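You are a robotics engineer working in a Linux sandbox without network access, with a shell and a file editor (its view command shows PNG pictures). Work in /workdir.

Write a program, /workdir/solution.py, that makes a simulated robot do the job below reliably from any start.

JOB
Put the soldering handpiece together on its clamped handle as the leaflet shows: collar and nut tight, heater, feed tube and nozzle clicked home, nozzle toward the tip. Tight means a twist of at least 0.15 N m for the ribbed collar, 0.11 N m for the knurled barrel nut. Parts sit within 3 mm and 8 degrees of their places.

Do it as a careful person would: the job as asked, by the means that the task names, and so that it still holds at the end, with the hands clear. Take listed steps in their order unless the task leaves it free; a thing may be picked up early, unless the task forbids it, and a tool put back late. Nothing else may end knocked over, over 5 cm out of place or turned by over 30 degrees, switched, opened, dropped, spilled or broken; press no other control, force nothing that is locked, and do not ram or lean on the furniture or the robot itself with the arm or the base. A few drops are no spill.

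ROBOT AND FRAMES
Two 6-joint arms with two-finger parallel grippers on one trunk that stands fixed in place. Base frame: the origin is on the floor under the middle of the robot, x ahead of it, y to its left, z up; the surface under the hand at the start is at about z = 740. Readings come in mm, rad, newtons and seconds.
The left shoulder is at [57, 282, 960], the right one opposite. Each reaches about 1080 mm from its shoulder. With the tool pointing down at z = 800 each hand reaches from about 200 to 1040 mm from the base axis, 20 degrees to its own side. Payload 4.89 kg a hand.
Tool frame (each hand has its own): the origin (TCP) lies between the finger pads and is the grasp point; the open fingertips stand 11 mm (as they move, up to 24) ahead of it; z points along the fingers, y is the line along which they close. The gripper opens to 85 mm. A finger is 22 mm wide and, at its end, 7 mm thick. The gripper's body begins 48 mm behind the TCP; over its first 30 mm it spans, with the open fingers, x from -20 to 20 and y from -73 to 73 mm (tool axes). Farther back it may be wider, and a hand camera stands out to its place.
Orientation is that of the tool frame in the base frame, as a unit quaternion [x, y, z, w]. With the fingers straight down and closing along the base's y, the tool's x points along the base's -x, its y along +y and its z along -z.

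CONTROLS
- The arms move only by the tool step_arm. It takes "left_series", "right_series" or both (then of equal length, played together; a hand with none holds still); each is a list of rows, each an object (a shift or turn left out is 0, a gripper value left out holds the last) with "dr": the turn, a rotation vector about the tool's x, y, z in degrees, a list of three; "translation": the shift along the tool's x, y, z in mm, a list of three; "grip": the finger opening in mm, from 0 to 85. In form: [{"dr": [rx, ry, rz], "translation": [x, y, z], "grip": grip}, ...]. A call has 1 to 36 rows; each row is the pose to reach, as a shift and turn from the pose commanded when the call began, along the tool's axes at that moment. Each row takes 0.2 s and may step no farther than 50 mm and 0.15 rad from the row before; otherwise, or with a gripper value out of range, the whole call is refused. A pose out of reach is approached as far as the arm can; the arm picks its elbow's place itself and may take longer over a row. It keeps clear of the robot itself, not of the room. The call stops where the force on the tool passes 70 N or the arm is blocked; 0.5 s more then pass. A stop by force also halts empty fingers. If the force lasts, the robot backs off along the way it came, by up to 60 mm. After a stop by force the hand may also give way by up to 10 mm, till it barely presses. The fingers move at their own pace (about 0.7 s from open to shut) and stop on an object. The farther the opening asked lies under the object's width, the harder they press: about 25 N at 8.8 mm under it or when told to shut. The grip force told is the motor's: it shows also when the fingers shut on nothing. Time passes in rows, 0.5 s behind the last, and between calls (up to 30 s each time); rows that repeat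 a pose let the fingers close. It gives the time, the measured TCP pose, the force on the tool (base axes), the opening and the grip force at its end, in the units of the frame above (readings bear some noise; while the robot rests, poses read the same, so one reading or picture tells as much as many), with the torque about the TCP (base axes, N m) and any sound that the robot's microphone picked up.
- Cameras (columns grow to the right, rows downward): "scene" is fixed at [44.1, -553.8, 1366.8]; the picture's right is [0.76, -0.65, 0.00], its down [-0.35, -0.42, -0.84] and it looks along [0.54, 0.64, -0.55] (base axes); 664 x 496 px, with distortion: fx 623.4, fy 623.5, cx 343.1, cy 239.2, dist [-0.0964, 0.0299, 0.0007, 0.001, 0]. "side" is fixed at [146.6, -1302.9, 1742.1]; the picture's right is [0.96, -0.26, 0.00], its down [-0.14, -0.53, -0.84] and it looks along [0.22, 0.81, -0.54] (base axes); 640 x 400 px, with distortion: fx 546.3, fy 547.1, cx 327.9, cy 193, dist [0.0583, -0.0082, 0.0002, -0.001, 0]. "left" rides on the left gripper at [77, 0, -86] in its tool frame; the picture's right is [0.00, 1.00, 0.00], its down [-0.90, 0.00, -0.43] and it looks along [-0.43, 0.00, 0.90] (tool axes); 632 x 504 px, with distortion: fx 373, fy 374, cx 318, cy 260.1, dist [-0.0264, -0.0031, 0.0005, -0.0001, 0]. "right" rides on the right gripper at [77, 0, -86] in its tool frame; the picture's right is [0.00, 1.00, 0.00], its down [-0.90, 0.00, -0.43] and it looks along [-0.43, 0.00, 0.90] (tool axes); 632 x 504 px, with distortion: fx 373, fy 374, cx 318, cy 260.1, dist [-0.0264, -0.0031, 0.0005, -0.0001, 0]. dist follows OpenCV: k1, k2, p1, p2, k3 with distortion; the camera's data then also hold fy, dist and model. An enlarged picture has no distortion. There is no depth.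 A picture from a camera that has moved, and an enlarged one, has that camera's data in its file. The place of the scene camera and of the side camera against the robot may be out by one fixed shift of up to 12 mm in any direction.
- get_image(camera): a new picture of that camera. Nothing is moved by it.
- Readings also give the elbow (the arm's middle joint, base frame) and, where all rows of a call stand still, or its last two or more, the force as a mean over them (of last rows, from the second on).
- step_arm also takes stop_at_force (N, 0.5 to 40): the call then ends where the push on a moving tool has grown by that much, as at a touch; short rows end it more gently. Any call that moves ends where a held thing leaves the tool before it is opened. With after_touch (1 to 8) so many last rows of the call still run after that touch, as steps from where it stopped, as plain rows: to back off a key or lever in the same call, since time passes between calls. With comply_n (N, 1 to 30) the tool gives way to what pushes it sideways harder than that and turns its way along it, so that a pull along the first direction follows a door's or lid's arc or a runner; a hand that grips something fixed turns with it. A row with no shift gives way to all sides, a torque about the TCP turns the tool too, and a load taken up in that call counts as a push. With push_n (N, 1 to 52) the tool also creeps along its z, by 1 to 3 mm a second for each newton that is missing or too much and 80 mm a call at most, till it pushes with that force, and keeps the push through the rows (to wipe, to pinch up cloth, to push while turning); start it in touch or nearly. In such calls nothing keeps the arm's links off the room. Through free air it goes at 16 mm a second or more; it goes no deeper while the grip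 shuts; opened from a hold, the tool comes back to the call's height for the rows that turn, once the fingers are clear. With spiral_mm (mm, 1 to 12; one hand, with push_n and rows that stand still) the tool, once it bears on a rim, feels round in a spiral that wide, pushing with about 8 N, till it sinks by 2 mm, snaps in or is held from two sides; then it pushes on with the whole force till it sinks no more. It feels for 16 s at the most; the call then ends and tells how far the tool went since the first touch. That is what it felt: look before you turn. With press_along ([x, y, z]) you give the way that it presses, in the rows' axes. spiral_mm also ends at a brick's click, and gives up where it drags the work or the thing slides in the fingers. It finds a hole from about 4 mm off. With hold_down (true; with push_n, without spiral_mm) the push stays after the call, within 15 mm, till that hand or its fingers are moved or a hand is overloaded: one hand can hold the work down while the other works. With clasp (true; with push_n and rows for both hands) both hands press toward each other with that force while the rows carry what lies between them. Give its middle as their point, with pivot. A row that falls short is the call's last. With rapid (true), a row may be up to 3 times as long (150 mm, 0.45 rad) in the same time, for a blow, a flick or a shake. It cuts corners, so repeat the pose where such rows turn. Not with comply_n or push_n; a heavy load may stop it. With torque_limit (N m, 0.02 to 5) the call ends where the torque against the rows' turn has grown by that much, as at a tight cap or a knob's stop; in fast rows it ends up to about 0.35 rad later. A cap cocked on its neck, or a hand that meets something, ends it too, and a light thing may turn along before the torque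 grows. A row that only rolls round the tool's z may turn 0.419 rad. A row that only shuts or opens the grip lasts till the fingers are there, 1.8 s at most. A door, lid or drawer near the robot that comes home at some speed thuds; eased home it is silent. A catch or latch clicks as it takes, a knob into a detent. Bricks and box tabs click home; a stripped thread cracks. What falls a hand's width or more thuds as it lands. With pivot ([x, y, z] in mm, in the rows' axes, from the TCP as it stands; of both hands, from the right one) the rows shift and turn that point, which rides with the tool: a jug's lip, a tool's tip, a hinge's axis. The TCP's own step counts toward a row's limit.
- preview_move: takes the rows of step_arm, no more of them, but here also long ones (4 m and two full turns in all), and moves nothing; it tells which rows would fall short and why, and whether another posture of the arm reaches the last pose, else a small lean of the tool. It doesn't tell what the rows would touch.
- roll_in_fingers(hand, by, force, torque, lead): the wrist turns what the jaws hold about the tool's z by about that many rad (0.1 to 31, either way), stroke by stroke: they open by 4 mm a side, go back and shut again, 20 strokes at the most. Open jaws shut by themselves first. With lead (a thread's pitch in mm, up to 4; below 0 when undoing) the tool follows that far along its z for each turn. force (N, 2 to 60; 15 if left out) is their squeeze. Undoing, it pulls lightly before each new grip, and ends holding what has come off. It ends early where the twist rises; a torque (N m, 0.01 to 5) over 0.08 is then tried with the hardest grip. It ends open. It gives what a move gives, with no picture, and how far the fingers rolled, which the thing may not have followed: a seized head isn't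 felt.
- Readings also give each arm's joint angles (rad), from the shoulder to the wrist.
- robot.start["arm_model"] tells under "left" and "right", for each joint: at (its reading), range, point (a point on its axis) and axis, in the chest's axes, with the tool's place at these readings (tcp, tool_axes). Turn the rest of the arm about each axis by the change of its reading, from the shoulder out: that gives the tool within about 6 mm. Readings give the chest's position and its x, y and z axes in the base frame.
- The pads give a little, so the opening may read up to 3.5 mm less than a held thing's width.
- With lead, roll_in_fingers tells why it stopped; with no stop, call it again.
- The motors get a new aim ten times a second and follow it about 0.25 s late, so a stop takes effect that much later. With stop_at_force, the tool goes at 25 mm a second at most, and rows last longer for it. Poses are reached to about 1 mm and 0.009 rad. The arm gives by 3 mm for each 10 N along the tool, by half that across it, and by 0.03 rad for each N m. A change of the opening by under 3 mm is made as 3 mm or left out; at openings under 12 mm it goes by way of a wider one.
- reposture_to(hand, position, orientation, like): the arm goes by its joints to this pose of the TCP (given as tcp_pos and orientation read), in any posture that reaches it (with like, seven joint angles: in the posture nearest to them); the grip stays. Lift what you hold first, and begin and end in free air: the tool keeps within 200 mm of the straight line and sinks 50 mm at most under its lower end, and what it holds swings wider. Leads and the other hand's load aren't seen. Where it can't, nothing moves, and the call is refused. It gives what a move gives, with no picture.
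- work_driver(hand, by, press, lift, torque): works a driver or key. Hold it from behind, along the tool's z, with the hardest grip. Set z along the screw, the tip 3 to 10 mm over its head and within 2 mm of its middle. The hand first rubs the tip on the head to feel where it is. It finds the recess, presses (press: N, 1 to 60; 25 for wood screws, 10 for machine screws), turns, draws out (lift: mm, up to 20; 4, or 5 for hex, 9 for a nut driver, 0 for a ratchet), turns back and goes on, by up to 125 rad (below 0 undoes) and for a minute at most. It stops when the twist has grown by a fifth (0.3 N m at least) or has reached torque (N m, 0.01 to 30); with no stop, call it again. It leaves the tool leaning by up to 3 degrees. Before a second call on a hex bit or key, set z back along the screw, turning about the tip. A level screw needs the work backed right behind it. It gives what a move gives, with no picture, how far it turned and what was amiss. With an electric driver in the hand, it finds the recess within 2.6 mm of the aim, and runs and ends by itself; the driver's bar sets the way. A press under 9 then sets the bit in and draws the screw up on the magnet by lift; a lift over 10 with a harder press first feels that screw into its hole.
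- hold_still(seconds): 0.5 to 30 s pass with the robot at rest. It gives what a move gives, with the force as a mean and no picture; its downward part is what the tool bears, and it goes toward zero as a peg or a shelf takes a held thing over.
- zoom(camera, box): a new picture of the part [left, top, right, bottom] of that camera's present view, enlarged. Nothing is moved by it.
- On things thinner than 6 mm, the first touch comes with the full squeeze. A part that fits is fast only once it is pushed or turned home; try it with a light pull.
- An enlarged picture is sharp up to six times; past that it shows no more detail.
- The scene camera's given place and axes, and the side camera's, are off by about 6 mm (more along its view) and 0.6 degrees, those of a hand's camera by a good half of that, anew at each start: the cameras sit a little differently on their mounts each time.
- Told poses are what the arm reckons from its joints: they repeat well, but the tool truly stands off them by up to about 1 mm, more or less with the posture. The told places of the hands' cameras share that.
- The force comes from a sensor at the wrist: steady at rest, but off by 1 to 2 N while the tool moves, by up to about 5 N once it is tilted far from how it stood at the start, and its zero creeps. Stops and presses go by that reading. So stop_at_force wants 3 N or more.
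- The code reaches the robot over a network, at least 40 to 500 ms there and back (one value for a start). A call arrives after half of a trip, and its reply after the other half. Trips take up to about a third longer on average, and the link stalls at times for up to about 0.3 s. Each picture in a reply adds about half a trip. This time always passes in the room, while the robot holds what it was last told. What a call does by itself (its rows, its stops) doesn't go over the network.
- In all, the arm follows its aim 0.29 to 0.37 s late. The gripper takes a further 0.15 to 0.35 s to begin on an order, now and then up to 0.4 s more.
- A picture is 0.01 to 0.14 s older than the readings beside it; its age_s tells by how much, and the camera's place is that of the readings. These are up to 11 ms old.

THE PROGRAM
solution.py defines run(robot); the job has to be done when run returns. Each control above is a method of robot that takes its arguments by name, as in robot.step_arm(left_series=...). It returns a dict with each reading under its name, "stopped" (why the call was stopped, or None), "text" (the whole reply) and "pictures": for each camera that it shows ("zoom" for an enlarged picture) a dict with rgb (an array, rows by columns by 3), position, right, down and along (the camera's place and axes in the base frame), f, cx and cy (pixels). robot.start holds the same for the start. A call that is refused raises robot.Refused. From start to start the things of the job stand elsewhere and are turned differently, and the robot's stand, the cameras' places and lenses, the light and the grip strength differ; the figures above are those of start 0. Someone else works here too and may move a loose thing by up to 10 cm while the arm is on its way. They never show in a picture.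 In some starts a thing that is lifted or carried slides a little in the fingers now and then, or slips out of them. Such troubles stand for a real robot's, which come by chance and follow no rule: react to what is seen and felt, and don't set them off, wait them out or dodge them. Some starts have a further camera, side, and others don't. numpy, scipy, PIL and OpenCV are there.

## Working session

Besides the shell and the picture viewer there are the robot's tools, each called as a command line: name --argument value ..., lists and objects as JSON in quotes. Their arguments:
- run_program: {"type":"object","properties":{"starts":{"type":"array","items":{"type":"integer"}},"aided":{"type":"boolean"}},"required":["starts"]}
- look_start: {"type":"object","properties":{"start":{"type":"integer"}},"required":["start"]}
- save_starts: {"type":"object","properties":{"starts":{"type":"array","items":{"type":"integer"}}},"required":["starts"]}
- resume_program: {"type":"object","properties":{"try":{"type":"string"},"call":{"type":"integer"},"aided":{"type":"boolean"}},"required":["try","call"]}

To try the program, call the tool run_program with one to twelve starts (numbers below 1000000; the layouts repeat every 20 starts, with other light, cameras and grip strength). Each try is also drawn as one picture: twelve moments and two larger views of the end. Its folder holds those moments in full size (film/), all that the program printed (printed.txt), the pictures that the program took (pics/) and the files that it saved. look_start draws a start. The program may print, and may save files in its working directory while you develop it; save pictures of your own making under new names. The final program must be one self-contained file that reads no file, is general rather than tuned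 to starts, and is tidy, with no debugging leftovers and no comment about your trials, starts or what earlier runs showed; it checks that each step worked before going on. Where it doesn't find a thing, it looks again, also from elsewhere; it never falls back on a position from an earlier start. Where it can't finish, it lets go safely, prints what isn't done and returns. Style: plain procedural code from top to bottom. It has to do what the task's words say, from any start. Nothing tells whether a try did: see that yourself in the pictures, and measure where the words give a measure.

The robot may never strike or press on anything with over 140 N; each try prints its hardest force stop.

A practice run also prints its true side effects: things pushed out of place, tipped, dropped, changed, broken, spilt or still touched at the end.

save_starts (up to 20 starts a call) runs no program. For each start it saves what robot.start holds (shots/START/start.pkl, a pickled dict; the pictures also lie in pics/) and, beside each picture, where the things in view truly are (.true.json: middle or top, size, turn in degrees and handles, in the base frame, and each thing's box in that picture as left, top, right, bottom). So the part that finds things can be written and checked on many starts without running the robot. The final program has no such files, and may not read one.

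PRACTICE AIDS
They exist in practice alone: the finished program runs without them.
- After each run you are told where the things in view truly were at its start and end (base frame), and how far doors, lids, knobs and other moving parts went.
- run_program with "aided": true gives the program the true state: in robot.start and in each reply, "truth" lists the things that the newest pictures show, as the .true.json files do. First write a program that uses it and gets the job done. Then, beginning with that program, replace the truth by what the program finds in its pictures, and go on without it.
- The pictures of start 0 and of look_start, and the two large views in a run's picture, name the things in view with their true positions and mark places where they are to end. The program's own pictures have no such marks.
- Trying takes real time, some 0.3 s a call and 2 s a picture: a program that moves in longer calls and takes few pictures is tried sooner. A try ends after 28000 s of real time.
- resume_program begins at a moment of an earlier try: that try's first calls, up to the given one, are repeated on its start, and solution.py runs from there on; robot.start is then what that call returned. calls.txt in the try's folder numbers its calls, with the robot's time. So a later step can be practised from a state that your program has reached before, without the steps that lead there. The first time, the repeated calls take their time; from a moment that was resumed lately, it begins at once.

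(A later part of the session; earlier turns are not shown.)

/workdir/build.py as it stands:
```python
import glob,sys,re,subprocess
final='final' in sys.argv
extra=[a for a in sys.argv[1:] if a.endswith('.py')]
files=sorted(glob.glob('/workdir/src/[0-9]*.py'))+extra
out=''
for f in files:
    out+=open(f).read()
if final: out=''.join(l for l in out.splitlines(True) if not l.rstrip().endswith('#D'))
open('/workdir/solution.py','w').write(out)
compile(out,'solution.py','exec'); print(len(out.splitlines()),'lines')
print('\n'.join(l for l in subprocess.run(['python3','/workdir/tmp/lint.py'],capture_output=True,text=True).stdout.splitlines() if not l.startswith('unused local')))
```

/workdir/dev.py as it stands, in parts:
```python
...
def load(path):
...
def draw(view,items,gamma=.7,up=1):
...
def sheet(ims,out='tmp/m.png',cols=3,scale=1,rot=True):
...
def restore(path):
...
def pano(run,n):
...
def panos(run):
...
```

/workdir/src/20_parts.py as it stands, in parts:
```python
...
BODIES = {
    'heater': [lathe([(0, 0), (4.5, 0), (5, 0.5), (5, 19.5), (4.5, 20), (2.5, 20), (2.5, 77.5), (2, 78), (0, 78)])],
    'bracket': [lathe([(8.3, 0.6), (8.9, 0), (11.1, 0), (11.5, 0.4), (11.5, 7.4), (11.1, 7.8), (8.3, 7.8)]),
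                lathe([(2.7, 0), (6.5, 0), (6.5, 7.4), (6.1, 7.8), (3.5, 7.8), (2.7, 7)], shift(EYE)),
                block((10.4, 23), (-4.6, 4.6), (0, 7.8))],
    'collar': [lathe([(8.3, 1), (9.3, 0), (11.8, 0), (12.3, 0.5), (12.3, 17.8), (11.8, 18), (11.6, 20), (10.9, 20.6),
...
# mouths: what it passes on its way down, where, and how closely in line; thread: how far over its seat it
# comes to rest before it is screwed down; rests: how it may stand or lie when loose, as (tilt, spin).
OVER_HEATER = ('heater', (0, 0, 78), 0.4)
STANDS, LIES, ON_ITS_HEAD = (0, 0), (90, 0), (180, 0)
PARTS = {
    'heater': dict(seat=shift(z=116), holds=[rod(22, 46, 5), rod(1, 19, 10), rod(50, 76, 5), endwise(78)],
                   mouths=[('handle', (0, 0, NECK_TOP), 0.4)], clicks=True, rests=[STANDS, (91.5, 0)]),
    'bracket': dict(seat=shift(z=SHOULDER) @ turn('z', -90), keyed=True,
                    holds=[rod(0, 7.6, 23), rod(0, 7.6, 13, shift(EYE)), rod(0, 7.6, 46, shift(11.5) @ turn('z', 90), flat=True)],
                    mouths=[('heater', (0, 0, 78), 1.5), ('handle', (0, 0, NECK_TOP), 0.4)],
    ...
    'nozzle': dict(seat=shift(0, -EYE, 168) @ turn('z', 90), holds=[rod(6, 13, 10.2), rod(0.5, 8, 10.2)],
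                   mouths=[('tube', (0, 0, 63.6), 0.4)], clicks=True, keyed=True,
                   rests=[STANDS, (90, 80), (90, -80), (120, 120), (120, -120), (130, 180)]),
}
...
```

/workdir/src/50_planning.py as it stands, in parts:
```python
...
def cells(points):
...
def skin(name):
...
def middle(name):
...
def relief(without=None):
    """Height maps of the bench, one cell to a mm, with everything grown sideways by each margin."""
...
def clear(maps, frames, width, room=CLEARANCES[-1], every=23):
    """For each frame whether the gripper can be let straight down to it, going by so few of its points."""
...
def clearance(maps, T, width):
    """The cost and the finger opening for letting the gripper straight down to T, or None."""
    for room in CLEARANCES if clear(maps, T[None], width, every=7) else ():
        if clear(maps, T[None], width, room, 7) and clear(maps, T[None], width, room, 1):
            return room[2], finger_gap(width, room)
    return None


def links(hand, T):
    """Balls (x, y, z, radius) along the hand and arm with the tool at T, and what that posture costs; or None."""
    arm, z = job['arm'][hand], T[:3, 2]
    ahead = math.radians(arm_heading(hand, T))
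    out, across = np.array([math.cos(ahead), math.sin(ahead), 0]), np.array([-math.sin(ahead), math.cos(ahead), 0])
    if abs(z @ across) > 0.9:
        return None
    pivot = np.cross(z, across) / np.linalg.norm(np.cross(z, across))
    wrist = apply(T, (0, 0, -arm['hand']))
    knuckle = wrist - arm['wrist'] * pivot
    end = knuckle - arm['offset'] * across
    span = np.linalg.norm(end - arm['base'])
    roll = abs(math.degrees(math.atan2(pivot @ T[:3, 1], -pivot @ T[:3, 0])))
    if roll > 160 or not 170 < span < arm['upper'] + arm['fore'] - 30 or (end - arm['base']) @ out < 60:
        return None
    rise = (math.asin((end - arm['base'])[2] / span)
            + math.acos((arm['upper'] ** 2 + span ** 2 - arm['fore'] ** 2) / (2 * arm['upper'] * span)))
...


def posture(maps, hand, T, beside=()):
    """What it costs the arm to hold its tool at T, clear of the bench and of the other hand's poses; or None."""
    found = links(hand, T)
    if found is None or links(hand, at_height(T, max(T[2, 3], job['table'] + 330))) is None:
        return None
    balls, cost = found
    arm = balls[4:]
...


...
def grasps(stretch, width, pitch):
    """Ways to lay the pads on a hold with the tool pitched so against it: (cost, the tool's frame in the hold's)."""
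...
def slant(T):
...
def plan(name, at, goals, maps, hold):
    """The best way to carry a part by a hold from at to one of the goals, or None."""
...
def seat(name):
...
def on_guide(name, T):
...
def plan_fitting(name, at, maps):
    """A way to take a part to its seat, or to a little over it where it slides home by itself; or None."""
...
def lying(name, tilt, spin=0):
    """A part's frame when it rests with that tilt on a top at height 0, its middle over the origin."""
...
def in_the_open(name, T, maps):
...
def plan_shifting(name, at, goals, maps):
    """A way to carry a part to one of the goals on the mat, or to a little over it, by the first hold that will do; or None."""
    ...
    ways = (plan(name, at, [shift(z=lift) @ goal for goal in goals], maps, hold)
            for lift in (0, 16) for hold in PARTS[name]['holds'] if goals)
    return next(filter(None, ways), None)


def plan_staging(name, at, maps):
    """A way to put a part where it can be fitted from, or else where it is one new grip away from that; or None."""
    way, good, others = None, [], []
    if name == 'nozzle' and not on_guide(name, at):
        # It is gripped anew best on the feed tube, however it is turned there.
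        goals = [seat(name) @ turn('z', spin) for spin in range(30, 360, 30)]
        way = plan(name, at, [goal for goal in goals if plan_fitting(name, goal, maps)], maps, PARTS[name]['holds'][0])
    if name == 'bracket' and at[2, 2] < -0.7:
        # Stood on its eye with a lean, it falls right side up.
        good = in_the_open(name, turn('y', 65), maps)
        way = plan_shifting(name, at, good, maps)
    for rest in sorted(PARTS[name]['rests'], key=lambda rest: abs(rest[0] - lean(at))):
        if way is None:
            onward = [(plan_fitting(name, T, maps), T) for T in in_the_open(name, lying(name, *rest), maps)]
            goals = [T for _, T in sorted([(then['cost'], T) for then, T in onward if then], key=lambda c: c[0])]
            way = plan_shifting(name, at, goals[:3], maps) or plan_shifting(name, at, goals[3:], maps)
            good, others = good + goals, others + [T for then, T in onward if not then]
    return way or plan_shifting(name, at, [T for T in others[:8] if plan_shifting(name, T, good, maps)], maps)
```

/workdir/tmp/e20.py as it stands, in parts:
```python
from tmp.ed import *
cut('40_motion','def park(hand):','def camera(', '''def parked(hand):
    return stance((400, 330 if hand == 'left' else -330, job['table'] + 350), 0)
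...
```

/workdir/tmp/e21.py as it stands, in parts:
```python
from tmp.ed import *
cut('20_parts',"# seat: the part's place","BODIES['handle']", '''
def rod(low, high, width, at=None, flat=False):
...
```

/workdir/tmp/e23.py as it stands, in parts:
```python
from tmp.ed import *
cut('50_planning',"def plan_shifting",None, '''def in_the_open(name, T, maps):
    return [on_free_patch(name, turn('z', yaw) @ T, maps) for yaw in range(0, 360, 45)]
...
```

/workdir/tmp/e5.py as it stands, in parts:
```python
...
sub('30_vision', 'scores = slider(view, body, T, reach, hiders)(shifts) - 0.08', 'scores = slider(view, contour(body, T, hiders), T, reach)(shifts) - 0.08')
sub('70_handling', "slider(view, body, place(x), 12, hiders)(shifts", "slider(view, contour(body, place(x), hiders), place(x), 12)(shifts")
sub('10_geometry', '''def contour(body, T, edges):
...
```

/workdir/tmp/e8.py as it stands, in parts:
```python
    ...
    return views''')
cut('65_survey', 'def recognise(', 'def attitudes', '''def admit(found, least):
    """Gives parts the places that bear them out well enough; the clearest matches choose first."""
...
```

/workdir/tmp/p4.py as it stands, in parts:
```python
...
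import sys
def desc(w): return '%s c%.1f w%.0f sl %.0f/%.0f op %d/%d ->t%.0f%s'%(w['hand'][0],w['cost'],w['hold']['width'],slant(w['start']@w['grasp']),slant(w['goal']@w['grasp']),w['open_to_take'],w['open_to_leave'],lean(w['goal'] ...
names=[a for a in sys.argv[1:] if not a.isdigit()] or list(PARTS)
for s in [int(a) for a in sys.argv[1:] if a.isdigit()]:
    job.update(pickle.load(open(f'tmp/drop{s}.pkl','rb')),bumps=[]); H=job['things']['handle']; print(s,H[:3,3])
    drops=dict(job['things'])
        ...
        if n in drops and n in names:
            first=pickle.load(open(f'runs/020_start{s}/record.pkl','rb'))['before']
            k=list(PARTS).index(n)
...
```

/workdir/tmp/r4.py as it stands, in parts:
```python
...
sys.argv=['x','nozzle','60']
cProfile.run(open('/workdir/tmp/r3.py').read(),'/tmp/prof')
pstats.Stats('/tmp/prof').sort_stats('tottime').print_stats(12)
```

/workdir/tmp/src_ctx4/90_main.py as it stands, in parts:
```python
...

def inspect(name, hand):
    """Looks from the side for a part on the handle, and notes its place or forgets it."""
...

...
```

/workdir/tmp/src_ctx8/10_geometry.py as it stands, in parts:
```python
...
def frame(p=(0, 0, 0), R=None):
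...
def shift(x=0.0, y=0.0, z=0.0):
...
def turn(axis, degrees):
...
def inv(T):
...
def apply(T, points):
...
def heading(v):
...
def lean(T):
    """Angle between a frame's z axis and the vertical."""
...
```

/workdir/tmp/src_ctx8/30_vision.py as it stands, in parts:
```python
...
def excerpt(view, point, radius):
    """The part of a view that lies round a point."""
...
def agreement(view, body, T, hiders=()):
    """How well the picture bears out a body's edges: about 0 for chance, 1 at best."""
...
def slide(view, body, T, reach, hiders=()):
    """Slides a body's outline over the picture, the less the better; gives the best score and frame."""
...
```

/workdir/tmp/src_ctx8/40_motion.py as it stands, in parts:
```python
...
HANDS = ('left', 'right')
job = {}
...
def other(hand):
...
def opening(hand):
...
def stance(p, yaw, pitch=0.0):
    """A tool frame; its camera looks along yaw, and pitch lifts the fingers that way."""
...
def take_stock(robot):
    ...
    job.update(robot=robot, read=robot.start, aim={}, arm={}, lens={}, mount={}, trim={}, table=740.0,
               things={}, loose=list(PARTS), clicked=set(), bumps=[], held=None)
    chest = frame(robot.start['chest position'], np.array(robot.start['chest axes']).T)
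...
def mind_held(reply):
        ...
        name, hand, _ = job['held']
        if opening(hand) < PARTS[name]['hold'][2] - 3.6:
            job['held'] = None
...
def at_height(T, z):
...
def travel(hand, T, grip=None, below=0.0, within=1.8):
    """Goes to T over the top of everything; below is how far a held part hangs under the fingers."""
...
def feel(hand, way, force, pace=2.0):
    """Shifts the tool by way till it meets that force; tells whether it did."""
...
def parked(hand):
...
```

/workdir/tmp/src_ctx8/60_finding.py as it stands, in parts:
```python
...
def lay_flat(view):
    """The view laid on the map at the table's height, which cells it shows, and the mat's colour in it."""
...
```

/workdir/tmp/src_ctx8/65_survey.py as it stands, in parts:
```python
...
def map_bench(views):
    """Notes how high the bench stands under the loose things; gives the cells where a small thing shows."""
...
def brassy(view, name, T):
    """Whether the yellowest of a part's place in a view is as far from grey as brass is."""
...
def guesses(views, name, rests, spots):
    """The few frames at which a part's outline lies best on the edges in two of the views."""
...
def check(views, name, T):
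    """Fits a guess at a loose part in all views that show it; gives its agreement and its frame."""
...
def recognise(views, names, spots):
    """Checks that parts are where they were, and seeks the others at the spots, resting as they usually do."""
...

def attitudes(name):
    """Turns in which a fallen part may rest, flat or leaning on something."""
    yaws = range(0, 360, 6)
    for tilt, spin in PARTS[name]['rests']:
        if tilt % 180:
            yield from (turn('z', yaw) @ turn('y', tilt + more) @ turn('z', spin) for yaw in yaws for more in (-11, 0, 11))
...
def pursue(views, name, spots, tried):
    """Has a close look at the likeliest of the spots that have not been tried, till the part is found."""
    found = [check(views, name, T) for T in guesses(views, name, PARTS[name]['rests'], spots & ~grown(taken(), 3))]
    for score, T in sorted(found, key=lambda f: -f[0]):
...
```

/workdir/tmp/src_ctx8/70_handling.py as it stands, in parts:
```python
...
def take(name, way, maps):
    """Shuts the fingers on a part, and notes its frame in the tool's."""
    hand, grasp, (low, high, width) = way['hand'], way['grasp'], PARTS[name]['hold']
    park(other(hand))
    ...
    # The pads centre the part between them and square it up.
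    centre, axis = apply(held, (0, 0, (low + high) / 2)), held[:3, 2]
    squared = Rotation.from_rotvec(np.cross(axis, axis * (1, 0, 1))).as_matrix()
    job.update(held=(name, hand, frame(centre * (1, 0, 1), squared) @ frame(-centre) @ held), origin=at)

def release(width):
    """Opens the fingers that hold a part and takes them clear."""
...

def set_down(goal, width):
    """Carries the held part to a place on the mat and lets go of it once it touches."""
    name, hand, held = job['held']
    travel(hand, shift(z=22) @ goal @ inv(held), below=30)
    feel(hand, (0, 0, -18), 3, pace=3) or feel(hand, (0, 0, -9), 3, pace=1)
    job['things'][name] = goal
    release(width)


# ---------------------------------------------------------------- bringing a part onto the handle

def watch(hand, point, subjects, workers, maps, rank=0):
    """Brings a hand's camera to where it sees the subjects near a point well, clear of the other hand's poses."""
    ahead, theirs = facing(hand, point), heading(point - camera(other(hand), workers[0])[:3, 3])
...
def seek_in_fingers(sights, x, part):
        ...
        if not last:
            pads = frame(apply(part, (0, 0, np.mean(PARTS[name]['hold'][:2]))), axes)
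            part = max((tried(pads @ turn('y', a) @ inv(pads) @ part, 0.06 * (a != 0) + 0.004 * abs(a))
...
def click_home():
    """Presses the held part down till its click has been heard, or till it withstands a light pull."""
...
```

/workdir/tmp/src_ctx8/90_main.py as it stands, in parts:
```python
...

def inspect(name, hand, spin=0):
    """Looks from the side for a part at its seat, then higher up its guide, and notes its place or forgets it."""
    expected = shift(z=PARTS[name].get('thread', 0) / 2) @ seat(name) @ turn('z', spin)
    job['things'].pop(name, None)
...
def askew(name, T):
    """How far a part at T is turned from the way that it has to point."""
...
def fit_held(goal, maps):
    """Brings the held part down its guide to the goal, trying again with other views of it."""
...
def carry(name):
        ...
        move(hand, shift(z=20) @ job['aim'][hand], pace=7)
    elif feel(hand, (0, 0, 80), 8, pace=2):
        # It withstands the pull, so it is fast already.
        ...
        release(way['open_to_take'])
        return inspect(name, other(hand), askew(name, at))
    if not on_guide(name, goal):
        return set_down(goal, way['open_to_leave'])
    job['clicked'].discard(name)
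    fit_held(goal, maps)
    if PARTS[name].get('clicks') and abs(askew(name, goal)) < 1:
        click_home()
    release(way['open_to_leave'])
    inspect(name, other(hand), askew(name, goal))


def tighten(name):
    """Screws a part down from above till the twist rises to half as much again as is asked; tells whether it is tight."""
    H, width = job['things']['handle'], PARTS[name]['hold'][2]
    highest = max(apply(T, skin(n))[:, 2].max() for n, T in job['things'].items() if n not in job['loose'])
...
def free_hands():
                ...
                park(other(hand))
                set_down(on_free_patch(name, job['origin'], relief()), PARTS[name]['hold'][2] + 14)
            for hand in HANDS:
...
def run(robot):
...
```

```bash
cd /workdir && cat > tmp/e24.py <<'EOF'
from tmp.ed import *
cut('50_planning',"def plan_staging",None, '''def plan_staging(name, at, maps):
    """A way to put a part where it can be fitted from, or else where it is one new grip away from that; or None."""
    way, good = None, []
    if name == 'nozzle' and not on_guide(name, at):
        # It is gripped anew best on the feed tube, however it is turned there.
        goals = [seat(name) @ turn('z', spin) for spin in range(30, 360, 30)]
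        way = plan(name, at, [goal for goal in goals if plan_fitting(name, goal, maps)], maps, PARTS[name]['holds'][0])
    if name == 'bracket' and at[2, 2] < -0.7:
        # Stood on its eye with a lean, it falls right side up.
        good = in_the_open(name, turn('y', 65), maps)
        way = plan_shifting(name, at, good, maps)
    # The rests that are most like the way the part lies come first.
    rests = sorted((lying(name, *rest) for rest in PARTS[name]['rests']),
                   key=lambda T: -(T[2, :3] @ at[2, :3] if PARTS[name].get('keyed') else -abs(lean(T) - lean(at))))
    for T in rests:
        if way is None:
            onward = [(plan_fitting(name, goal, maps), goal) for goal in in_the_open(name, T, maps)]
            goals = [goal for _, goal in sorted([(then['cost'], goal) for then, goal in onward if then], key=lambda c: c[0])]
            way = plan_shifting(name, at, goals[:3], maps) or plan_shifting(name, at, goals[3:], maps)
            good += goals
    return way or plan_shifting(name, at, [T for T in in_the_open(name, rests[0], maps) if plan_shifting(name, T, good, maps)], maps)
''')
EOF
./py tmp/e24.py
cat > tmp/p5.py <<'EOF'
from tmp.sv import *
import sys,cProfile,pstats
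def desc(w): return '%s c%.1f w%.0f sl %.0f/%.0f op %d/%d ->t%.0f%s'%(w['hand'][0],w['cost'],w['hold']['width'],slant(w['start']@w['grasp']),slant(w['goal']@w['grasp']),w['open_to_take'],w['open_to_leave'],lean(w['goal']),'G' if on_guide(n,w['goal']) else '') if w else 'NONE'
s=65; n='bracket'
job.update(pickle.load(open(f'tmp/drop{s}.pkl','rb')),bumps=[]); H=job['things']['handle']; at=job['things'][n]
first=pickle.load(open(f'runs/020_start{s}/record.pkl','rb'))['before']; k=list(PARTS).index(n)
job['things']={'handle':H}|{m:(seat(m) if i<k else first[m]) for i,m in enumerate(PARTS) if m!=n}; maps=relief(n)
print({m:(T[:3,3]-H[:3,3]).round() for m,T in job['things'].items()})
good=in_the_open(n,turn('y',65),maps); print(good[0][:3,3]-H[:3,3])
ups=in_the_open(n,lying(n,180,0),maps)
def go():
    for T in ups:
        t=time.time(); print(desc(plan_shifting(n,T,good,maps)),time.time()-t,flush=True)
    print(desc(plan_shifting(n,at,ups,maps)))
cProfile.run('go()','tmp/prof'); pstats.Stats('tmp/prof').sort_stats('cumtime').print_stats(12)
EOF
(timeout 570 ./py tmp/p4.py bracket 75 > tmp/p4a.txt 2>&1 &) ; ./py tmp/p5.py 2>&1 | cut -c1-420 | grep -v '^$'; sleep 45; cat tmp/p4a.txt
```

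```text
{'handle': array([0., 0., 0.]), 'heater': array([  0.,   0., 116.]), 'collar': array([76., 47., 18.]), 'spacer': array([-174.,  154.,    0.]), 'tip': array([-12., 211.,   8.]), 'barrel': array([-185.,  -66.,    0.]), 'nut': array([-181., -256.,    0.]), 'tube': array([  65., -130.,    8.]), 'nozzle': array([  65., -190.,    8.])}
[-146.89   10.36   31.27]
NONE 6.997298955917358
NONE 6.773008823394775
NONE 7.149435758590698
NONE 7.488412141799927
NONE 6.71635365486145
NONE 6.4548256397247314
NONE 5.617724895477295
NONE 4.811310291290283
r c7.1 w23 sl 10/10 op 34/37 ->t180
Fri Dec 25 16:49:20 2026    tmp/prof
         22262772 function calls in 56.122 seconds
   Ordered by: cumulative time
   List reduced from 171 to 12 due to restriction <12>
   ncalls  tottime  percall  cumtime  percall filename:lineno(function)
        1    0.000    0.000   56.122   56.122 {built-in method builtins.exec}
        1    0.000    0.000   56.122   56.122 <string>:1(<module>)
        1    0.000    0.000   56.122   56.122 /workdir/tmp/p5.py:11(go)
        9    0.000    0.000   56.121    6.236 /workdir/src/50_planning.py:217(plan_shifting)
        9    0.000    0.000   56.121    6.236 {built-in method builtins.next}
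       58    0.006    0.000   56.121    0.968 /workdir/src/50_planning.py:221(<genexpr>)
       49    0.969    0.020   56.112    1.145 /workdir/src/50_planning.py:140(plan)
    23272    1.408    0.000   38.012    0.002 /workdir/src/50_planning.py:74(posture)
    57573    5.020    0.000   33.081    0.001 /workdir/src/50_planning.py:50(links)
    30546    0.074    0.000    9.196    0.000 /workdir/src/50_planning.py:85(<genexpr>)
       49    0.875    0.018    8.842    0.180 /workdir/src/50_planning.py:124(approaches)
```

```bash
cd /workdir && cat tmp/p4a.txt; cat > tmp/p6.py <<'EOF'
from tmp.sv import *
n='bracket'
for s in (65,71):
    job.update(pickle.load(open(f'tmp/drop{s}.pkl','rb')),bumps=[]); H=job['things']['handle']; at=job['things'][n]
    first=pickle.load(open(f'runs/020_start{s}/record.pkl','rb'))['before']; k=list(PARTS).index(n)
    job['things']={'handle':H}|{m:(seat(m) if i<k else first[m]) for i,m in enumerate(PARTS) if m!=n}; maps=relief(n)
    good=in_the_open(n,turn('y',65),maps); ups=in_the_open(n,lying(n,180,0),maps); print(s,good[0][:3,3])
    hold=PARTS[n]['holds'][0]
    f=lambda c:'  - ' if c is None else '%4.1f'%c
    for spin,pitch in itertools.product((0,180),(140,-140,130,-130)):
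        turned=turn('z',spin); rough=turned@stance((0,0,3.8),0,pitch)@shift(z=-18)
        if slant(good[0]@rough)>80: continue
        Gs=turned@np.array([G for _,G in grasps(hold['stretch'],23,pitch)])
        print(spin,pitch,'goal slant %.0f'%slant(good[0]@rough))
        for tag,Ts in (('start',ups),('goal',good),('goal16',[shift(z=16)@g for g in good])):
            print('   ',tag,' | '.join('%s %s %2d'%(*[f(posture(maps,h,T@rough,[parked(other(h))])) for h in HANDS],clear(maps,T@Gs,23).sum()) for T in Ts))
EOF
./py tmp/p6.py
```

```text
65 [463.47  40.   770.94]
0 140 goal slant 75
    start   -    -   0 |  0.1   -  21 |  0.6  0.5 21 |   -   0.4 21 |  1.3  1.1 21 |  0.4   -  21 |  0.1  0.8 21 |  0.3  0.2 21
    goal   -    -   0 |   -    -   0 |   -    -   0 |   -    -   0 |   -    -   0 |   -    -   0 |   -    -   0 |   -    -   0
    goal16   -    -   0 |   -    -   0 |   -    -   0 |   -    -   0 |   -    -   0 |   -    -   0 |   -    -   0 |   -    -   0
0 130 goal slant 65
    start   -    -   0 |  0.1   -  23 |  0.6  0.7 23 |   -   0.3 23 |  1.3  1.2 23 |  0.4   -  14 |  0.3  0.7 14 |   -   0.1 23
    goal   -    -   0 |  0.8   -   0 |  2.1  0.3  0 |   -   1.2  0 |   -    -   0 |  1.4   -   0 |   -    -   0 |   -   0.9  0
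    goal16   -    -  21 |  0.8   -  21 |  2.1  0.3 21 |   -   1.2 21 |   -    -   0 |  1.4   -  21 |   -    -  21 |   -   0.9 21
180 -140 goal slant 75
    start   -    -   0 |  1.0   -   9 |  0.4  1.7  9 |  0.0  0.6  9 |  0.1  0.1  9 |  0.5  0.0  9 |  1.2  0.3  9 |   -   0.9  9
    goal   -    -  65 |   -    -   0 |   -    -  37 |   -    -  25 |   -    -   0 |   -    -  58 |   -    -  52 |   -    -  65
    goal16   -    -  149 |   -    -  45 |  0.8   -  85 |   -    -  129 |   -    -   0 |   -    -  149 |   -    -  149 |   -    -  149
180 -130 goal slant 65
    start   -    -   0 |  1.1   -   0 |  0.4  2.0  0 |  0.0  0.7  0 |  0.1  0.1  0 |  0.6  0.0  0 |  1.5  0.3  0 |   -   1.0  0
    goal   -    -  149 |  0.3   -  30 |  0.6  0.7 75 |   -   0.1 147 |   -    -   0 |  0.0   -  149 |   -    -  149 |   -   0.2 149
    goal16   -    -  149 |  0.3   -  147 |  0.6  0.7 136 |   -   0.1 149 |   -    -   0 |  0.0   -  149 |   -    -  149 |   -   0.2 149
71 [492.47  73.   771.25]
0 140 goal slant 75
    start   -    -  21 |  0.1   -  21 |  0.5   -  21 |  1.4  0.4 21 |  1.4  1.1 21 |  0.5   -  21 |  0.1  0.8 21 |  0.3  0.2 21
    goal   -    -   0 |   -    -   0 |   -    -   0 |   -    -   0 |   -    -   0 |   -    -   0 |   -    -   0 |   -    -   0
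    goal16   -    -   0 |   -    -   0 |   -    -   0 |   -    -   0 |   -    -   0 |   -    -   0 |   -    -   0 |   -    -   0
0 130 goal slant 65
    start   -    -   0 |  0.1   -  23 |  0.5   -  23 |  1.5  0.3 23 |  1.4  1.2 23 |  0.4   -  23 |  0.2  0.8 23 |   -   0.2 23
    goal   -    -   0 |   -    -   0 |  1.9   -   0 |   -   1.3  0 |   -    -   0 |  1.4   -   0 |   -    -   0 |   -   1.0  0
    goal16   -    -  17 |   -    -  21 |  1.9  0.2 21 |   -   1.3  5 |   -    -   0 |  1.4   -  21 |   -    -  21 |   -   1.0 21
180 -140 goal slant 75
    start   -    -   0 |  1.1   -   9 |  0.4   -   9 |  0.0  0.6  9 |  0.0  0.1  9 |  0.5  0.0  9 |  1.1  0.2  9 |   -   0.8  9
    goal   -    -  65 |   -    -  65 |  0.7   -  65 |   -    -  65 |   -    -   0 |   -    -  56 |   -    -  65 |   -    -  65
    goal16   -    -  149 |   -    -  149 |  0.7   -  149 |   -    -  149 |   -    -   0 |   -    -  148 |   -    -  149 |   -    -  149
180 -130 goal slant 65
    start   -    -   0 |  1.2   -   0 |  0.5   -   0 |  0.0  0.7  0 |  0.0  0.1  0 |  0.5  0.0  0 |  1.4  0.2  0 |   -   1.0  0
    goal   -    -  149 |   -    -  149 |  0.5   -  149 |   -   0.1 149 |   -    -   0 |  0.0   -  149 |   -    -  149 |   -   0.3 149
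    goal16   -    -  149 |   -    -  149 |  0.5  0.8 149 |   -   0.1 149 |   -    -   0 |  0.0   -  149 |   -    -  149 |   -   0.3 149
```

```bash
cd /workdir && cat tmp/p4a.txt; pkill -f p4.py; cat > tmp/e25.py <<'EOF'
from tmp.ed import *
sub('50_planning',"    pivot = np.cross(z, across) / np.linalg.norm(np.cross(z, across))\n","    pivot = ((0, 0, z @ out) - z[2] * out) / math.hypot(z @ out, z[2])\n")
sub('50_planning',"for lift in (0, 16) for hold","for lift in (0, 16, 32) for hold")
cut('50_planning',"def posture(","    balls, cost = found", '''def posture(maps, hand, T, beside=()):
    """What it costs the arm to hold its tool at T, clear of the bench and of the other hand's poses; or None."""
    found = links(hand, T)
    if found is None:
        return None
''')
sub('50_planning',"""            return None
    return cost
""","""            return None
    return cost if links(hand, at_height(T, max(T[2, 3], job['table'] + 330))) else None
""")
# handling
sub('70_handling',"hand, grasp, (low, high, width) = way['hand'], way['grasp'], PARTS[name]['hold']","hand, grasp, hold, width = way['hand'], way['grasp'], way['hold'], way['hold']['width']")
sub('70_handling',"centre, axis = apply(held, (0, 0, (low + high) / 2)), held[:3, 2]","centre, axis = apply(held @ hold['at'], (0, 0, np.mean(hold['stretch']))), (held @ hold['at'])[:3, 2]")
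sub('70_handling',"@ frame(-centre) @ held), origin=at)","@ frame(-centre) @ held), width=width, origin=at)")
sub('70_handling',"np.mean(PARTS[name]['hold'][:2])","np.mean(PARTS[name]['holds'][0]['stretch'])")
cut('70_handling',"def set_down(","# ---------------------------------------------------------------- bringing", '''def set_down(goal, width):
    """Carries the held part to a place on or over the mat and lets go; forgets its place unless it rests as before."""
    name, hand, held = job['held']
    grounded = apply(goal, skin(name))[:, 2].min() < job['table'] + 1
    travel(hand, shift(z=22) @ goal @ inv(held), below=30)
    if not feel(hand, (0, 0, -18), 3, pace=3):
        feel(hand, (0, 0, -9 if grounded else -4), 3, pace=1)
    if grounded and abs(lean(goal) - lean(job['origin'])) < 30:
        job['things'][name] = goal
    release(width)


''')
sub('40_motion',"if opening(hand) < PARTS[name]['hold'][2] - 3.6:","if opening(hand) < job['width'] - 3.6:")
sub('90_main',"PARTS[name]['hold'][2] + 14)","min(85, job['width'] + 14))")
sub('90_main',"job['things']['handle'], PARTS[name]['hold'][2]","job['things']['handle'], PARTS[name]['holds'][0]['width']")
EOF
./py tmp/e25.py; grep -n "\['hold'\]" src/*.py
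(timeout 570 ./py tmp/p4.py 65 75 > tmp/p4a.txt 2>&1 &) ; timeout 570 ./py tmp/p4.py 88 73 74 > tmp/p4b.txt 2>&1; cat tmp/p4a.txt tmp/p4b.txt
```

```text
src/70_handling.py:27:    hand, grasp, hold, width = way['hand'], way['grasp'], way['hold'], way['hold']['width']
65 [610.35  29.64 739.67]
   heater     5s tilt  83 [-21.  62.  10.] l c9.0 w5 sl 37/28 op 13/19 ->t92 | r c3.6 w5 sl 22/70 op 19/19 ->t0G
   bracket   71s tilt 180 [ 102. -212.    4.] r c7.1 w23 sl 10/10 op 34/37 ->t180 | l c9.0 w23 sl 40/75 op 34/37 ->t65 | l c3.4 w23 sl 15/50 op 37/37 ->t0G
   collar     3s tilt 110 [126.  50.  13.] l c2.9 w25 sl 0/0 op 39/39 ->t110 | r c3.0 w25 sl 40/70 op 39/36 ->t0G
   tube       3s tilt  77 [ 20. -56.  10.] r c5.8 w10 sl 33/20 op 18/24 ->t90 | r c2.7 w10 sl 20/70 op 24/21 ->t0G
   nozzle    25s tilt  90 [-130. -169.    5.] r c5.0 w10 sl 20/70 op 24/18 ->t0G | r c2.0 w10 sl 10/10 op 21/21 ->t0G
75 [560.07  30.36 740.04]
   heater     3s tilt 100 [ 60. 100.   9.] l c2.4 w5 sl 0/8 op 19/19 ->t92 | l c3.5 w5 sl 22/70 op 19/19 ->t0G
   bracket  143s tilt  90 [-72.  64.  12.] l c3.1 w46 sl 10/10 op 60/60 ->t90 | r c6.4 w46 sl 31/60 op 60/60 ->t0 | r c2.7 w23 sl 25/25 op 37/28 ->t0G
   collar     3s tilt 109 [ 38. -84.  12.] r c8.3 w25 sl 9/10 op 33/39 ->t110 | r c2.8 w25 sl 40/70 op 39/36 ->t0G
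   barrel     3s tilt  92 [ -37. -104.    7.] r c2.2 w13 sl 2/1 op 24/27 ->t92 | r c1.8 w13 sl 22/70 op 27/21 ->t0G
   tube       3s tilt  90 [57. 38.  5.] l c2.8 w64 sl 15/15 op 78/78 ->t90 | r c2.4 w10 sl 20/70 op 24/21 ->t0G
   nozzle    76s tilt 100 [ -70. -112.    3.] l c2.9 w10 sl 10/17 op 24/24 ->t90 | r c2.8 w10 sl 20/70 op 24/18 ->t0G | r c1.2 w10 sl 0/0 op 21/21 ->t0G
88 [609.96 130.86 740.27]
   heater    22s tilt  91 [10. 95.  5.] NONE
   collar     3s tilt 109 [72. 94. 12.] l c2.6 w25 sl 19/20 op 39/39 ->t110 | l c2.9 w25 sl 40/70 op 39/36 ->t0G
   tube      48s tilt  90 [ 19. -65.   5.] NONE
   nozzle    62s tilt  91 [  1. -98.   5.] r c2.9 w10 sl 1/1 op 24/24 ->t90 | l c5.1 w10 sl 20/70 op 24/18 ->t0G | l c1.9 w10 sl 10/10 op 21/21 ->t0G
73 [560.18  30.54 740.47]
   collar     3s tilt 109 [124. -51.  12.] l c3.1 w25 sl 9/10 op 39/39 ->t110 | l c2.7 w25 sl 40/70 op 39/36 ->t0G
   barrel    36s tilt  92 [  8. -63.   7.] NONE
   nut        7s tilt  90 [ 165. -124.   11.] r c2.1 w15 sl 0/0 op 26/29 ->t90 | l c2.7 w23 sl 20/70 op 37/34 ->t0G
   nozzle   105s tilt 118 [  32. -180.    4.] r c3.8 w10 sl 2/4 op 24/24 ->t120 | l c7.7 w10 sl 50/70 op 24/24 ->t0 | r c0.5 w10 sl 0/0 op 24/21 ->t0G
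74 [559.83  30.07 740.44]
   bracket    3s tilt 180 [85. 41.  4.] l c12.0 w13 sl 40/75 op 24/24 ->t65 | l c3.2 w23 sl 15/50 op 37/37 ->t0G
   tip        3s tilt  97 [-108.  107.    5.] l c1.9 w9 sl 17/10 op 23/23 ->t90 | l c3.0 w9 sl 20/70 op 23/17 ->t0G
   barrel    36s tilt  92 [156. 219.   7.] NONE
   tube       3s tilt  77 [ 23. -61.  10.] r c9.0 w10 sl 23/10 op 15/24 ->t90 | r c2.5 w10 sl 20/70 op 24/18 ->t0G
   nozzle    30s tilt  91 [  20. -115.    5.] r c8.4 w10 sl 41/50 op 15/21 ->t0G | r c3.5 w10 sl 10/10 op 18/15 ->t0G
```

```bash
cd /workdir && cat > tmp/e26.py <<'EOF'
from tmp.ed import *
sub('20_parts',"""clicks=True, keyed=True,
                   rests=[STANDS, (90, 80), (90, -80), (120, 120), (120, -120), (130, 180)]),""","""clicks=True, keyed=True,
                   rests=[STANDS, (90, 80), (90, -80)], leans=[(120, 120), (120, -120), (130, 180)]),""")
sub('20_parts',"rests: how it may stand or lie when loose, as (tilt, spin).","rests and leans: how it may stand or lie when loose, as (tilt, spin).")
sub('65_survey',"for tilt, spin in PARTS[name]['rests']:\n        if tilt % 180:","for tilt, spin in lies(name):\n        if tilt % 180:")
sub('65_survey',"guesses(views, name, PARTS[name]['rests'], spots","guesses(views, name, lies(name), spots")
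sub('65_survey',"def attitudes(name):","""def lies(name):
    return PARTS[name]['rests'] + PARTS[name].get('leans', [])


def attitudes(name):""")
sub('90_main',"def inspect(name, hand, spin=0):","def inspect(name, hand):")
sub('90_main',"@ seat(name) @ turn('z', spin)","@ seat(name) @ turn('z', job['spin'])")
sub('90_main',"elif feel(hand, (0, 0, 80), 8, pace=2):","elif feel(hand, (0, 0, 80), 8 if abs(askew(name, at)) < 5.5 else 25, pace=2):")
sub('90_main',"return inspect(name, other(hand), askew(name, at))","return inspect(name, other(hand))")
sub('90_main',"""    job['clicked'].discard(name)
    fit_held(goal, maps)
    if PARTS[name].get('clicks') and abs(askew(name, goal)) < 1:
        click_home()
    release(way['open_to_leave'])
    inspect(name, other(hand), askew(name, goal))""","""    job['clicked'].discard(name)
    job['spin'] = askew(name, goal)
    fit_held(goal, maps)
    if PARTS[name].get('clicks'):
        click_home()
    release(way['open_to_leave'])
    inspect(name, other(hand))""")
sub('40_motion',"bumps=[], held=None)","bumps=[], held=None, spin=0.0)")
EOF
./py tmp/e26.py; python3 build.py
cat > tmp/f10.py <<'EOF'
exec(open('/workdir/dev.py').read())
import sys
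def getviews(run,ns):
    vs=[pano(run,n) for n in ns]
    for v in vs: v.update(zip(('flat','seen','mat'),lay_flat(v)))
    return vs
for s,n in zip(sys.argv[1::2],sys.argv[2::2]):
    run=f'020_start{s}'; d='runs/'+run; restore(d+'/s*_surveyed*')
    old=dict(job['things']); job['things']={k:v for k,v in old.items() if k!=n}; ns=panos(run)
    views=getviews(run,ns[:4]); spots=map_bench(views); print(s,n,'true',apply(old[n],middle(n)),lean(old[n]),heading(old[n][:3,2]),heading(old[n][:3,0]),spots[cells(apply(old[n],middle(n)))])
    check(views,n,old[n]); print('--')
    ex=[excerpt(v,apply(old[n],middle(n)),40) for v in views if v['seen'][cells(apply(old[n],middle(n)))]]
    print([(round(agreement(v,BODIES[n],slide(v,BODIES[n],inv(v['eye'])@old[n],4)[1]),2),brassy(v,n,old[n])) for v in ex])
    sheet([cv2.resize(draw(v,[]),(300,300)) for v in ex],out=f'tmp/m{s}.png',cols=4)
    recognise(views,[n],spots)
EOF
(./py tmp/f10.py 64 collar 66 nozzle > tmp/a.txt 2>&1 &); ./py tmp/f10.py 65 collar 74 nozzle; sleep 5; cat tmp/a.txt; python3 -c "
import cv2,numpy as np
cv2.imwrite('tmp/m.png',np.vstack([cv2.imread(f'tmp/m{s}.png') for s in (64,65,66,74)]))"
```

```text
1829 lines
unused top: {'run'}
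65 collar true [672.11  73.68 752.18] 109.26946479440099 -169.97248238317854 10.027517616821465 True
       collar [672.11  73.68 752.18] tilt 109 0.66 [ 0.04 -0.31 -1.3  -0.01  0.03  0.02]
       collar [672.11  73.68 752.18] tilt 109 0.62 [ 0.12 -0.29 -1.21  0.43  1.58 -5.49]
       collar [672.11  73.68 752.18] tilt 109 0.66 [ 0.34 -0.22 -0.98 -0.99 -0.12  6.35]
--
[(0.64, np.False_), (0.62, np.False_), (0.54, np.False_)]
       collar [672.    74.   752.34] tilt 110 0.67 [ 0.24 -0.53 -1.32  0.54  0.94 -4.68]
       collar [672.    74.   752.34] tilt 110 0.46 [-0.02  0.55 -1.59 -0.95  4.55 -4.49]
       collar [672.    74.   752.34] tilt 110 0.66 [ 0.14 -0.59 -1.44 -0.42  0.67  1.9 ]
       collar [ 430.   -226.    752.34] tilt 110 0.12 [-0.73  0.35 -3.27  3.13 -2.19  2.23]
       collar [ 668.   -172.    760.34] tilt 110 0.24 [-0.68 -0.2   0.08  1.37 -0.04  0.11]
       collar [600.    62.   760.34] tilt 110 0.43 [-0.73 -0.24  0.24 -2.51 -0.8  -0.9 ]
       collar [600.    62.   760.34] tilt 110 0.42 [-0.91 -0.51  0.26 -1.24 -1.18 -4.02]
       collar [600.    62.   760.34] tilt 110 0.35 [-0.36  0.44  1.18  0.69 -0.05 -0.85]
74 nozzle true [ 622.92 -160.07  772.33] 0.0 0.0 179.7393568151001 True
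       nozzle [ 622.92 -160.07  772.33] tilt 0 0.73 [ 0.31  0.14 -0.43 -0.    0.   -0.06]
--
[(0.74, np.False_), (0.54, np.False_), (0.51, np.False_), (0.65, np.False_)]
       nozzle [ 620.   -162.    772.33] tilt 0 0.61 [1.91 1.82 0.32 0.   0.   1.58]
       nozzle [ 620.   -162.    772.33] tilt 0 0.59 [ 1.73  0.79 -0.65  0.    0.    0.47]
       nozzle [ 620.   -162.    772.33] tilt 0 0.58 [1.29 1.57 0.67 0.   0.   3.29]
       nozzle [ 640.   -110.    772.33] tilt 0 0.19 [ 0.22 -0.93  0.06  0.   -0.   -4.16]
       nozzle [572.    60.   772.33] tilt 0 0.21 [ 0.02 -0.48  0.35  0.    0.    1.28]
       nozzle [618.   250.   772.33] tilt 0 0.44 [-1.63 -1.24 -0.49 -0.   -0.   -1.56]
       nozzle [618.   250.   772.33] tilt 0 0.42 [-1.85 -1.27 -0.55 -0.   -0.   -2.35]
       nozzle [618.   250.   772.33] tilt 0 0.39 [-1.91 -1.49 -0.42 -0.   -0.    2.66]
64 collar true [670.94 116.86 752.5 ] 109.24486320274268 -155.22617987940524 24.77382012059476 True
       collar [670.94 116.86 752.5 ] tilt 109 0.59 [ 0.91  0.26 -2.28  0.02 -0.21  0.29]
       collar [670.94 116.86 752.5 ] tilt 109 0.55 [ 0.6   0.13 -1.61  0.44  0.41 -4.21]
       collar [670.94 116.86 752.5 ] tilt 109 0.60 [-0.13 -0.14 -2.74 -1.06  0.11  5.91]
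--
[(0.56, np.False_), (0.6, np.False_), (0.53, np.False_)]
       collar [670.   118.   752.66] tilt 110 0.58 [ 1.64 -0.73 -2.19  0.34  0.8  -4.25]
       collar [670.   118.   752.66] tilt 110 0.37 [-0.13  0.74 -1.52  0.77 -1.36  1.32]
       collar [670.   118.   752.66] tilt 110 0.58 [ 1.71 -0.76 -2.38 -0.37  0.43  1.93]
       collar [674.    44.   752.66] tilt 110 0.27 [-0.11 -0.44 -2.23  0.54 -0.97 -1.72]
       collar [542.   130.   752.66] tilt 110 0.32 [-0.96  0.74  1.58  0.68  0.3   0.73]
       collar [608.   248.   760.66] tilt 110 0.24 [ 0.06  0.21 -0.7   0.83 -1.27 -1.75]
66 nozzle true [ 624.56 -161.42  772.81] 0.0 0.0 -179.95083363515909 True
       nozzle [ 624.56 -161.42  772.81] tilt 0 0.73 [-0.23  0.31  0.55  0.    0.    0.03]
--
[(0.71, np.False_), (0.7, np.False_), (0.5, np.False_), (0.61, np.False_)]
       nozzle [ 626.   -164.    772.81] tilt 0 0.64 [-1.    1.31 -0.11  0.    0.    1.85]
       nozzle [ 626.   -164.    772.81] tilt 0 0.67 [-0.86  1.77  0.45  0.    0.    7.56]
       nozzle [ 626.   -164.    772.81] tilt 0 0.60 [-1.01  0.98  0.13  0.    0.    2.08]
       nozzle [ 642.   -110.    772.81] tilt 0 0.26 [-0.7  -0.59 -0.24 -0.    0.   -2.03]
       nozzle [636.   168.   764.81] tilt 0 0.27 [-0.48  0.3  -0.26  0.   -0.   -0.99]
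       nozzle [638.   180.   764.81] tilt 0 0.30 [ 0.16 -0.28  0.08  0.   -0.    2.67]
```

View /workdir/tmp/m.png

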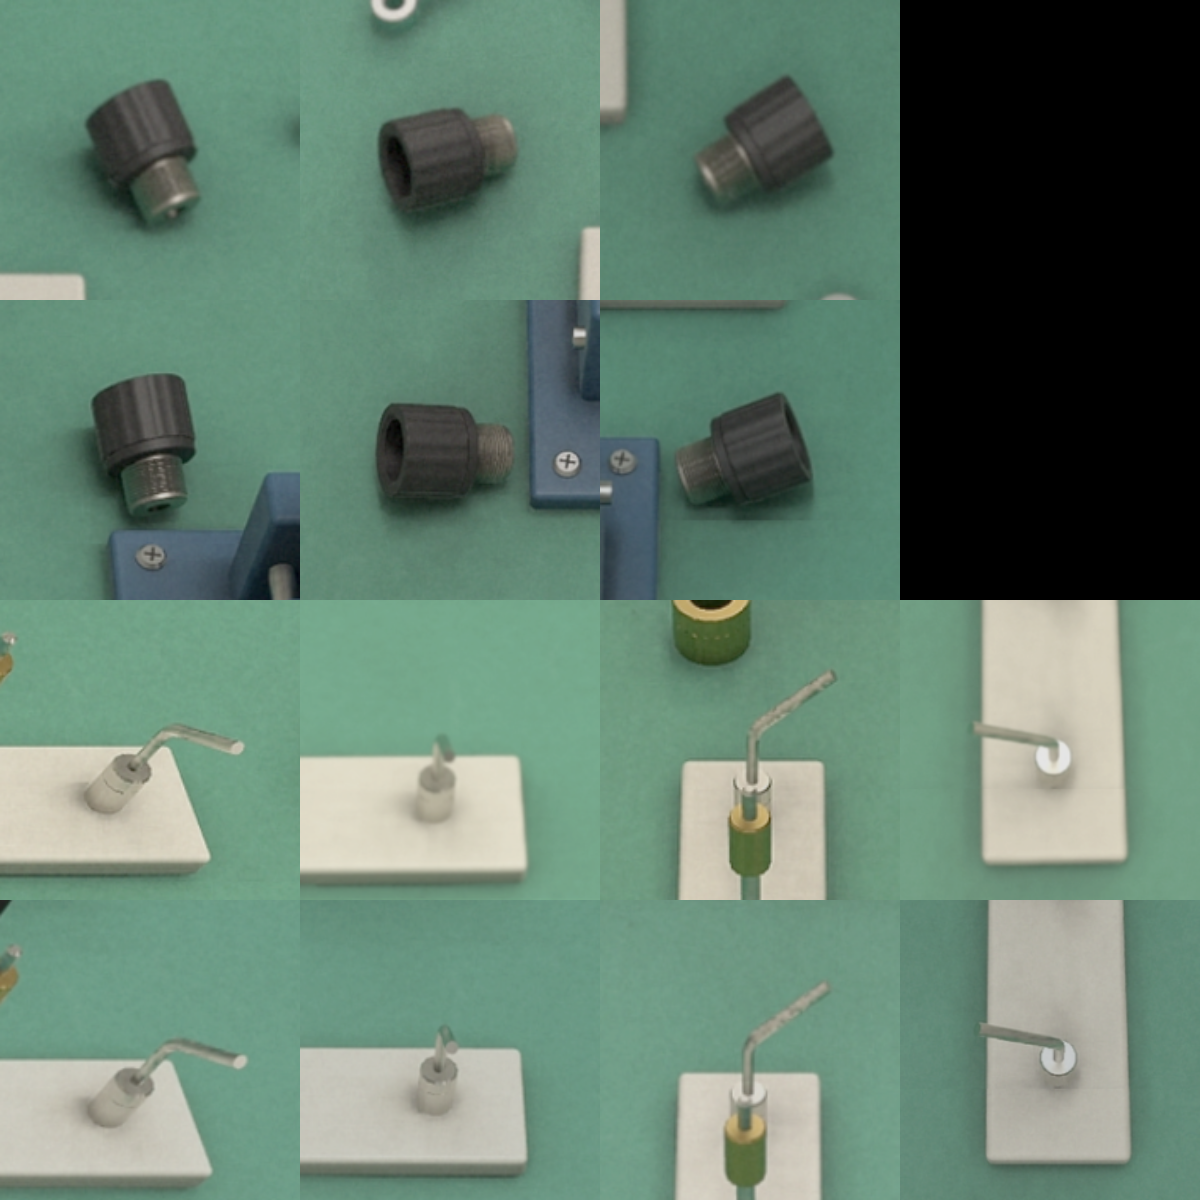

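```bash
cd /workdir && python3 build.py && cp -r src tmp/src_run021; df -h /workdir | tail -1; du -sh runs
```

```text
1829 lines
unused top: {'run'}
/dev/vda        252G  6.4G   75G   8% /
4.6G	runs
```

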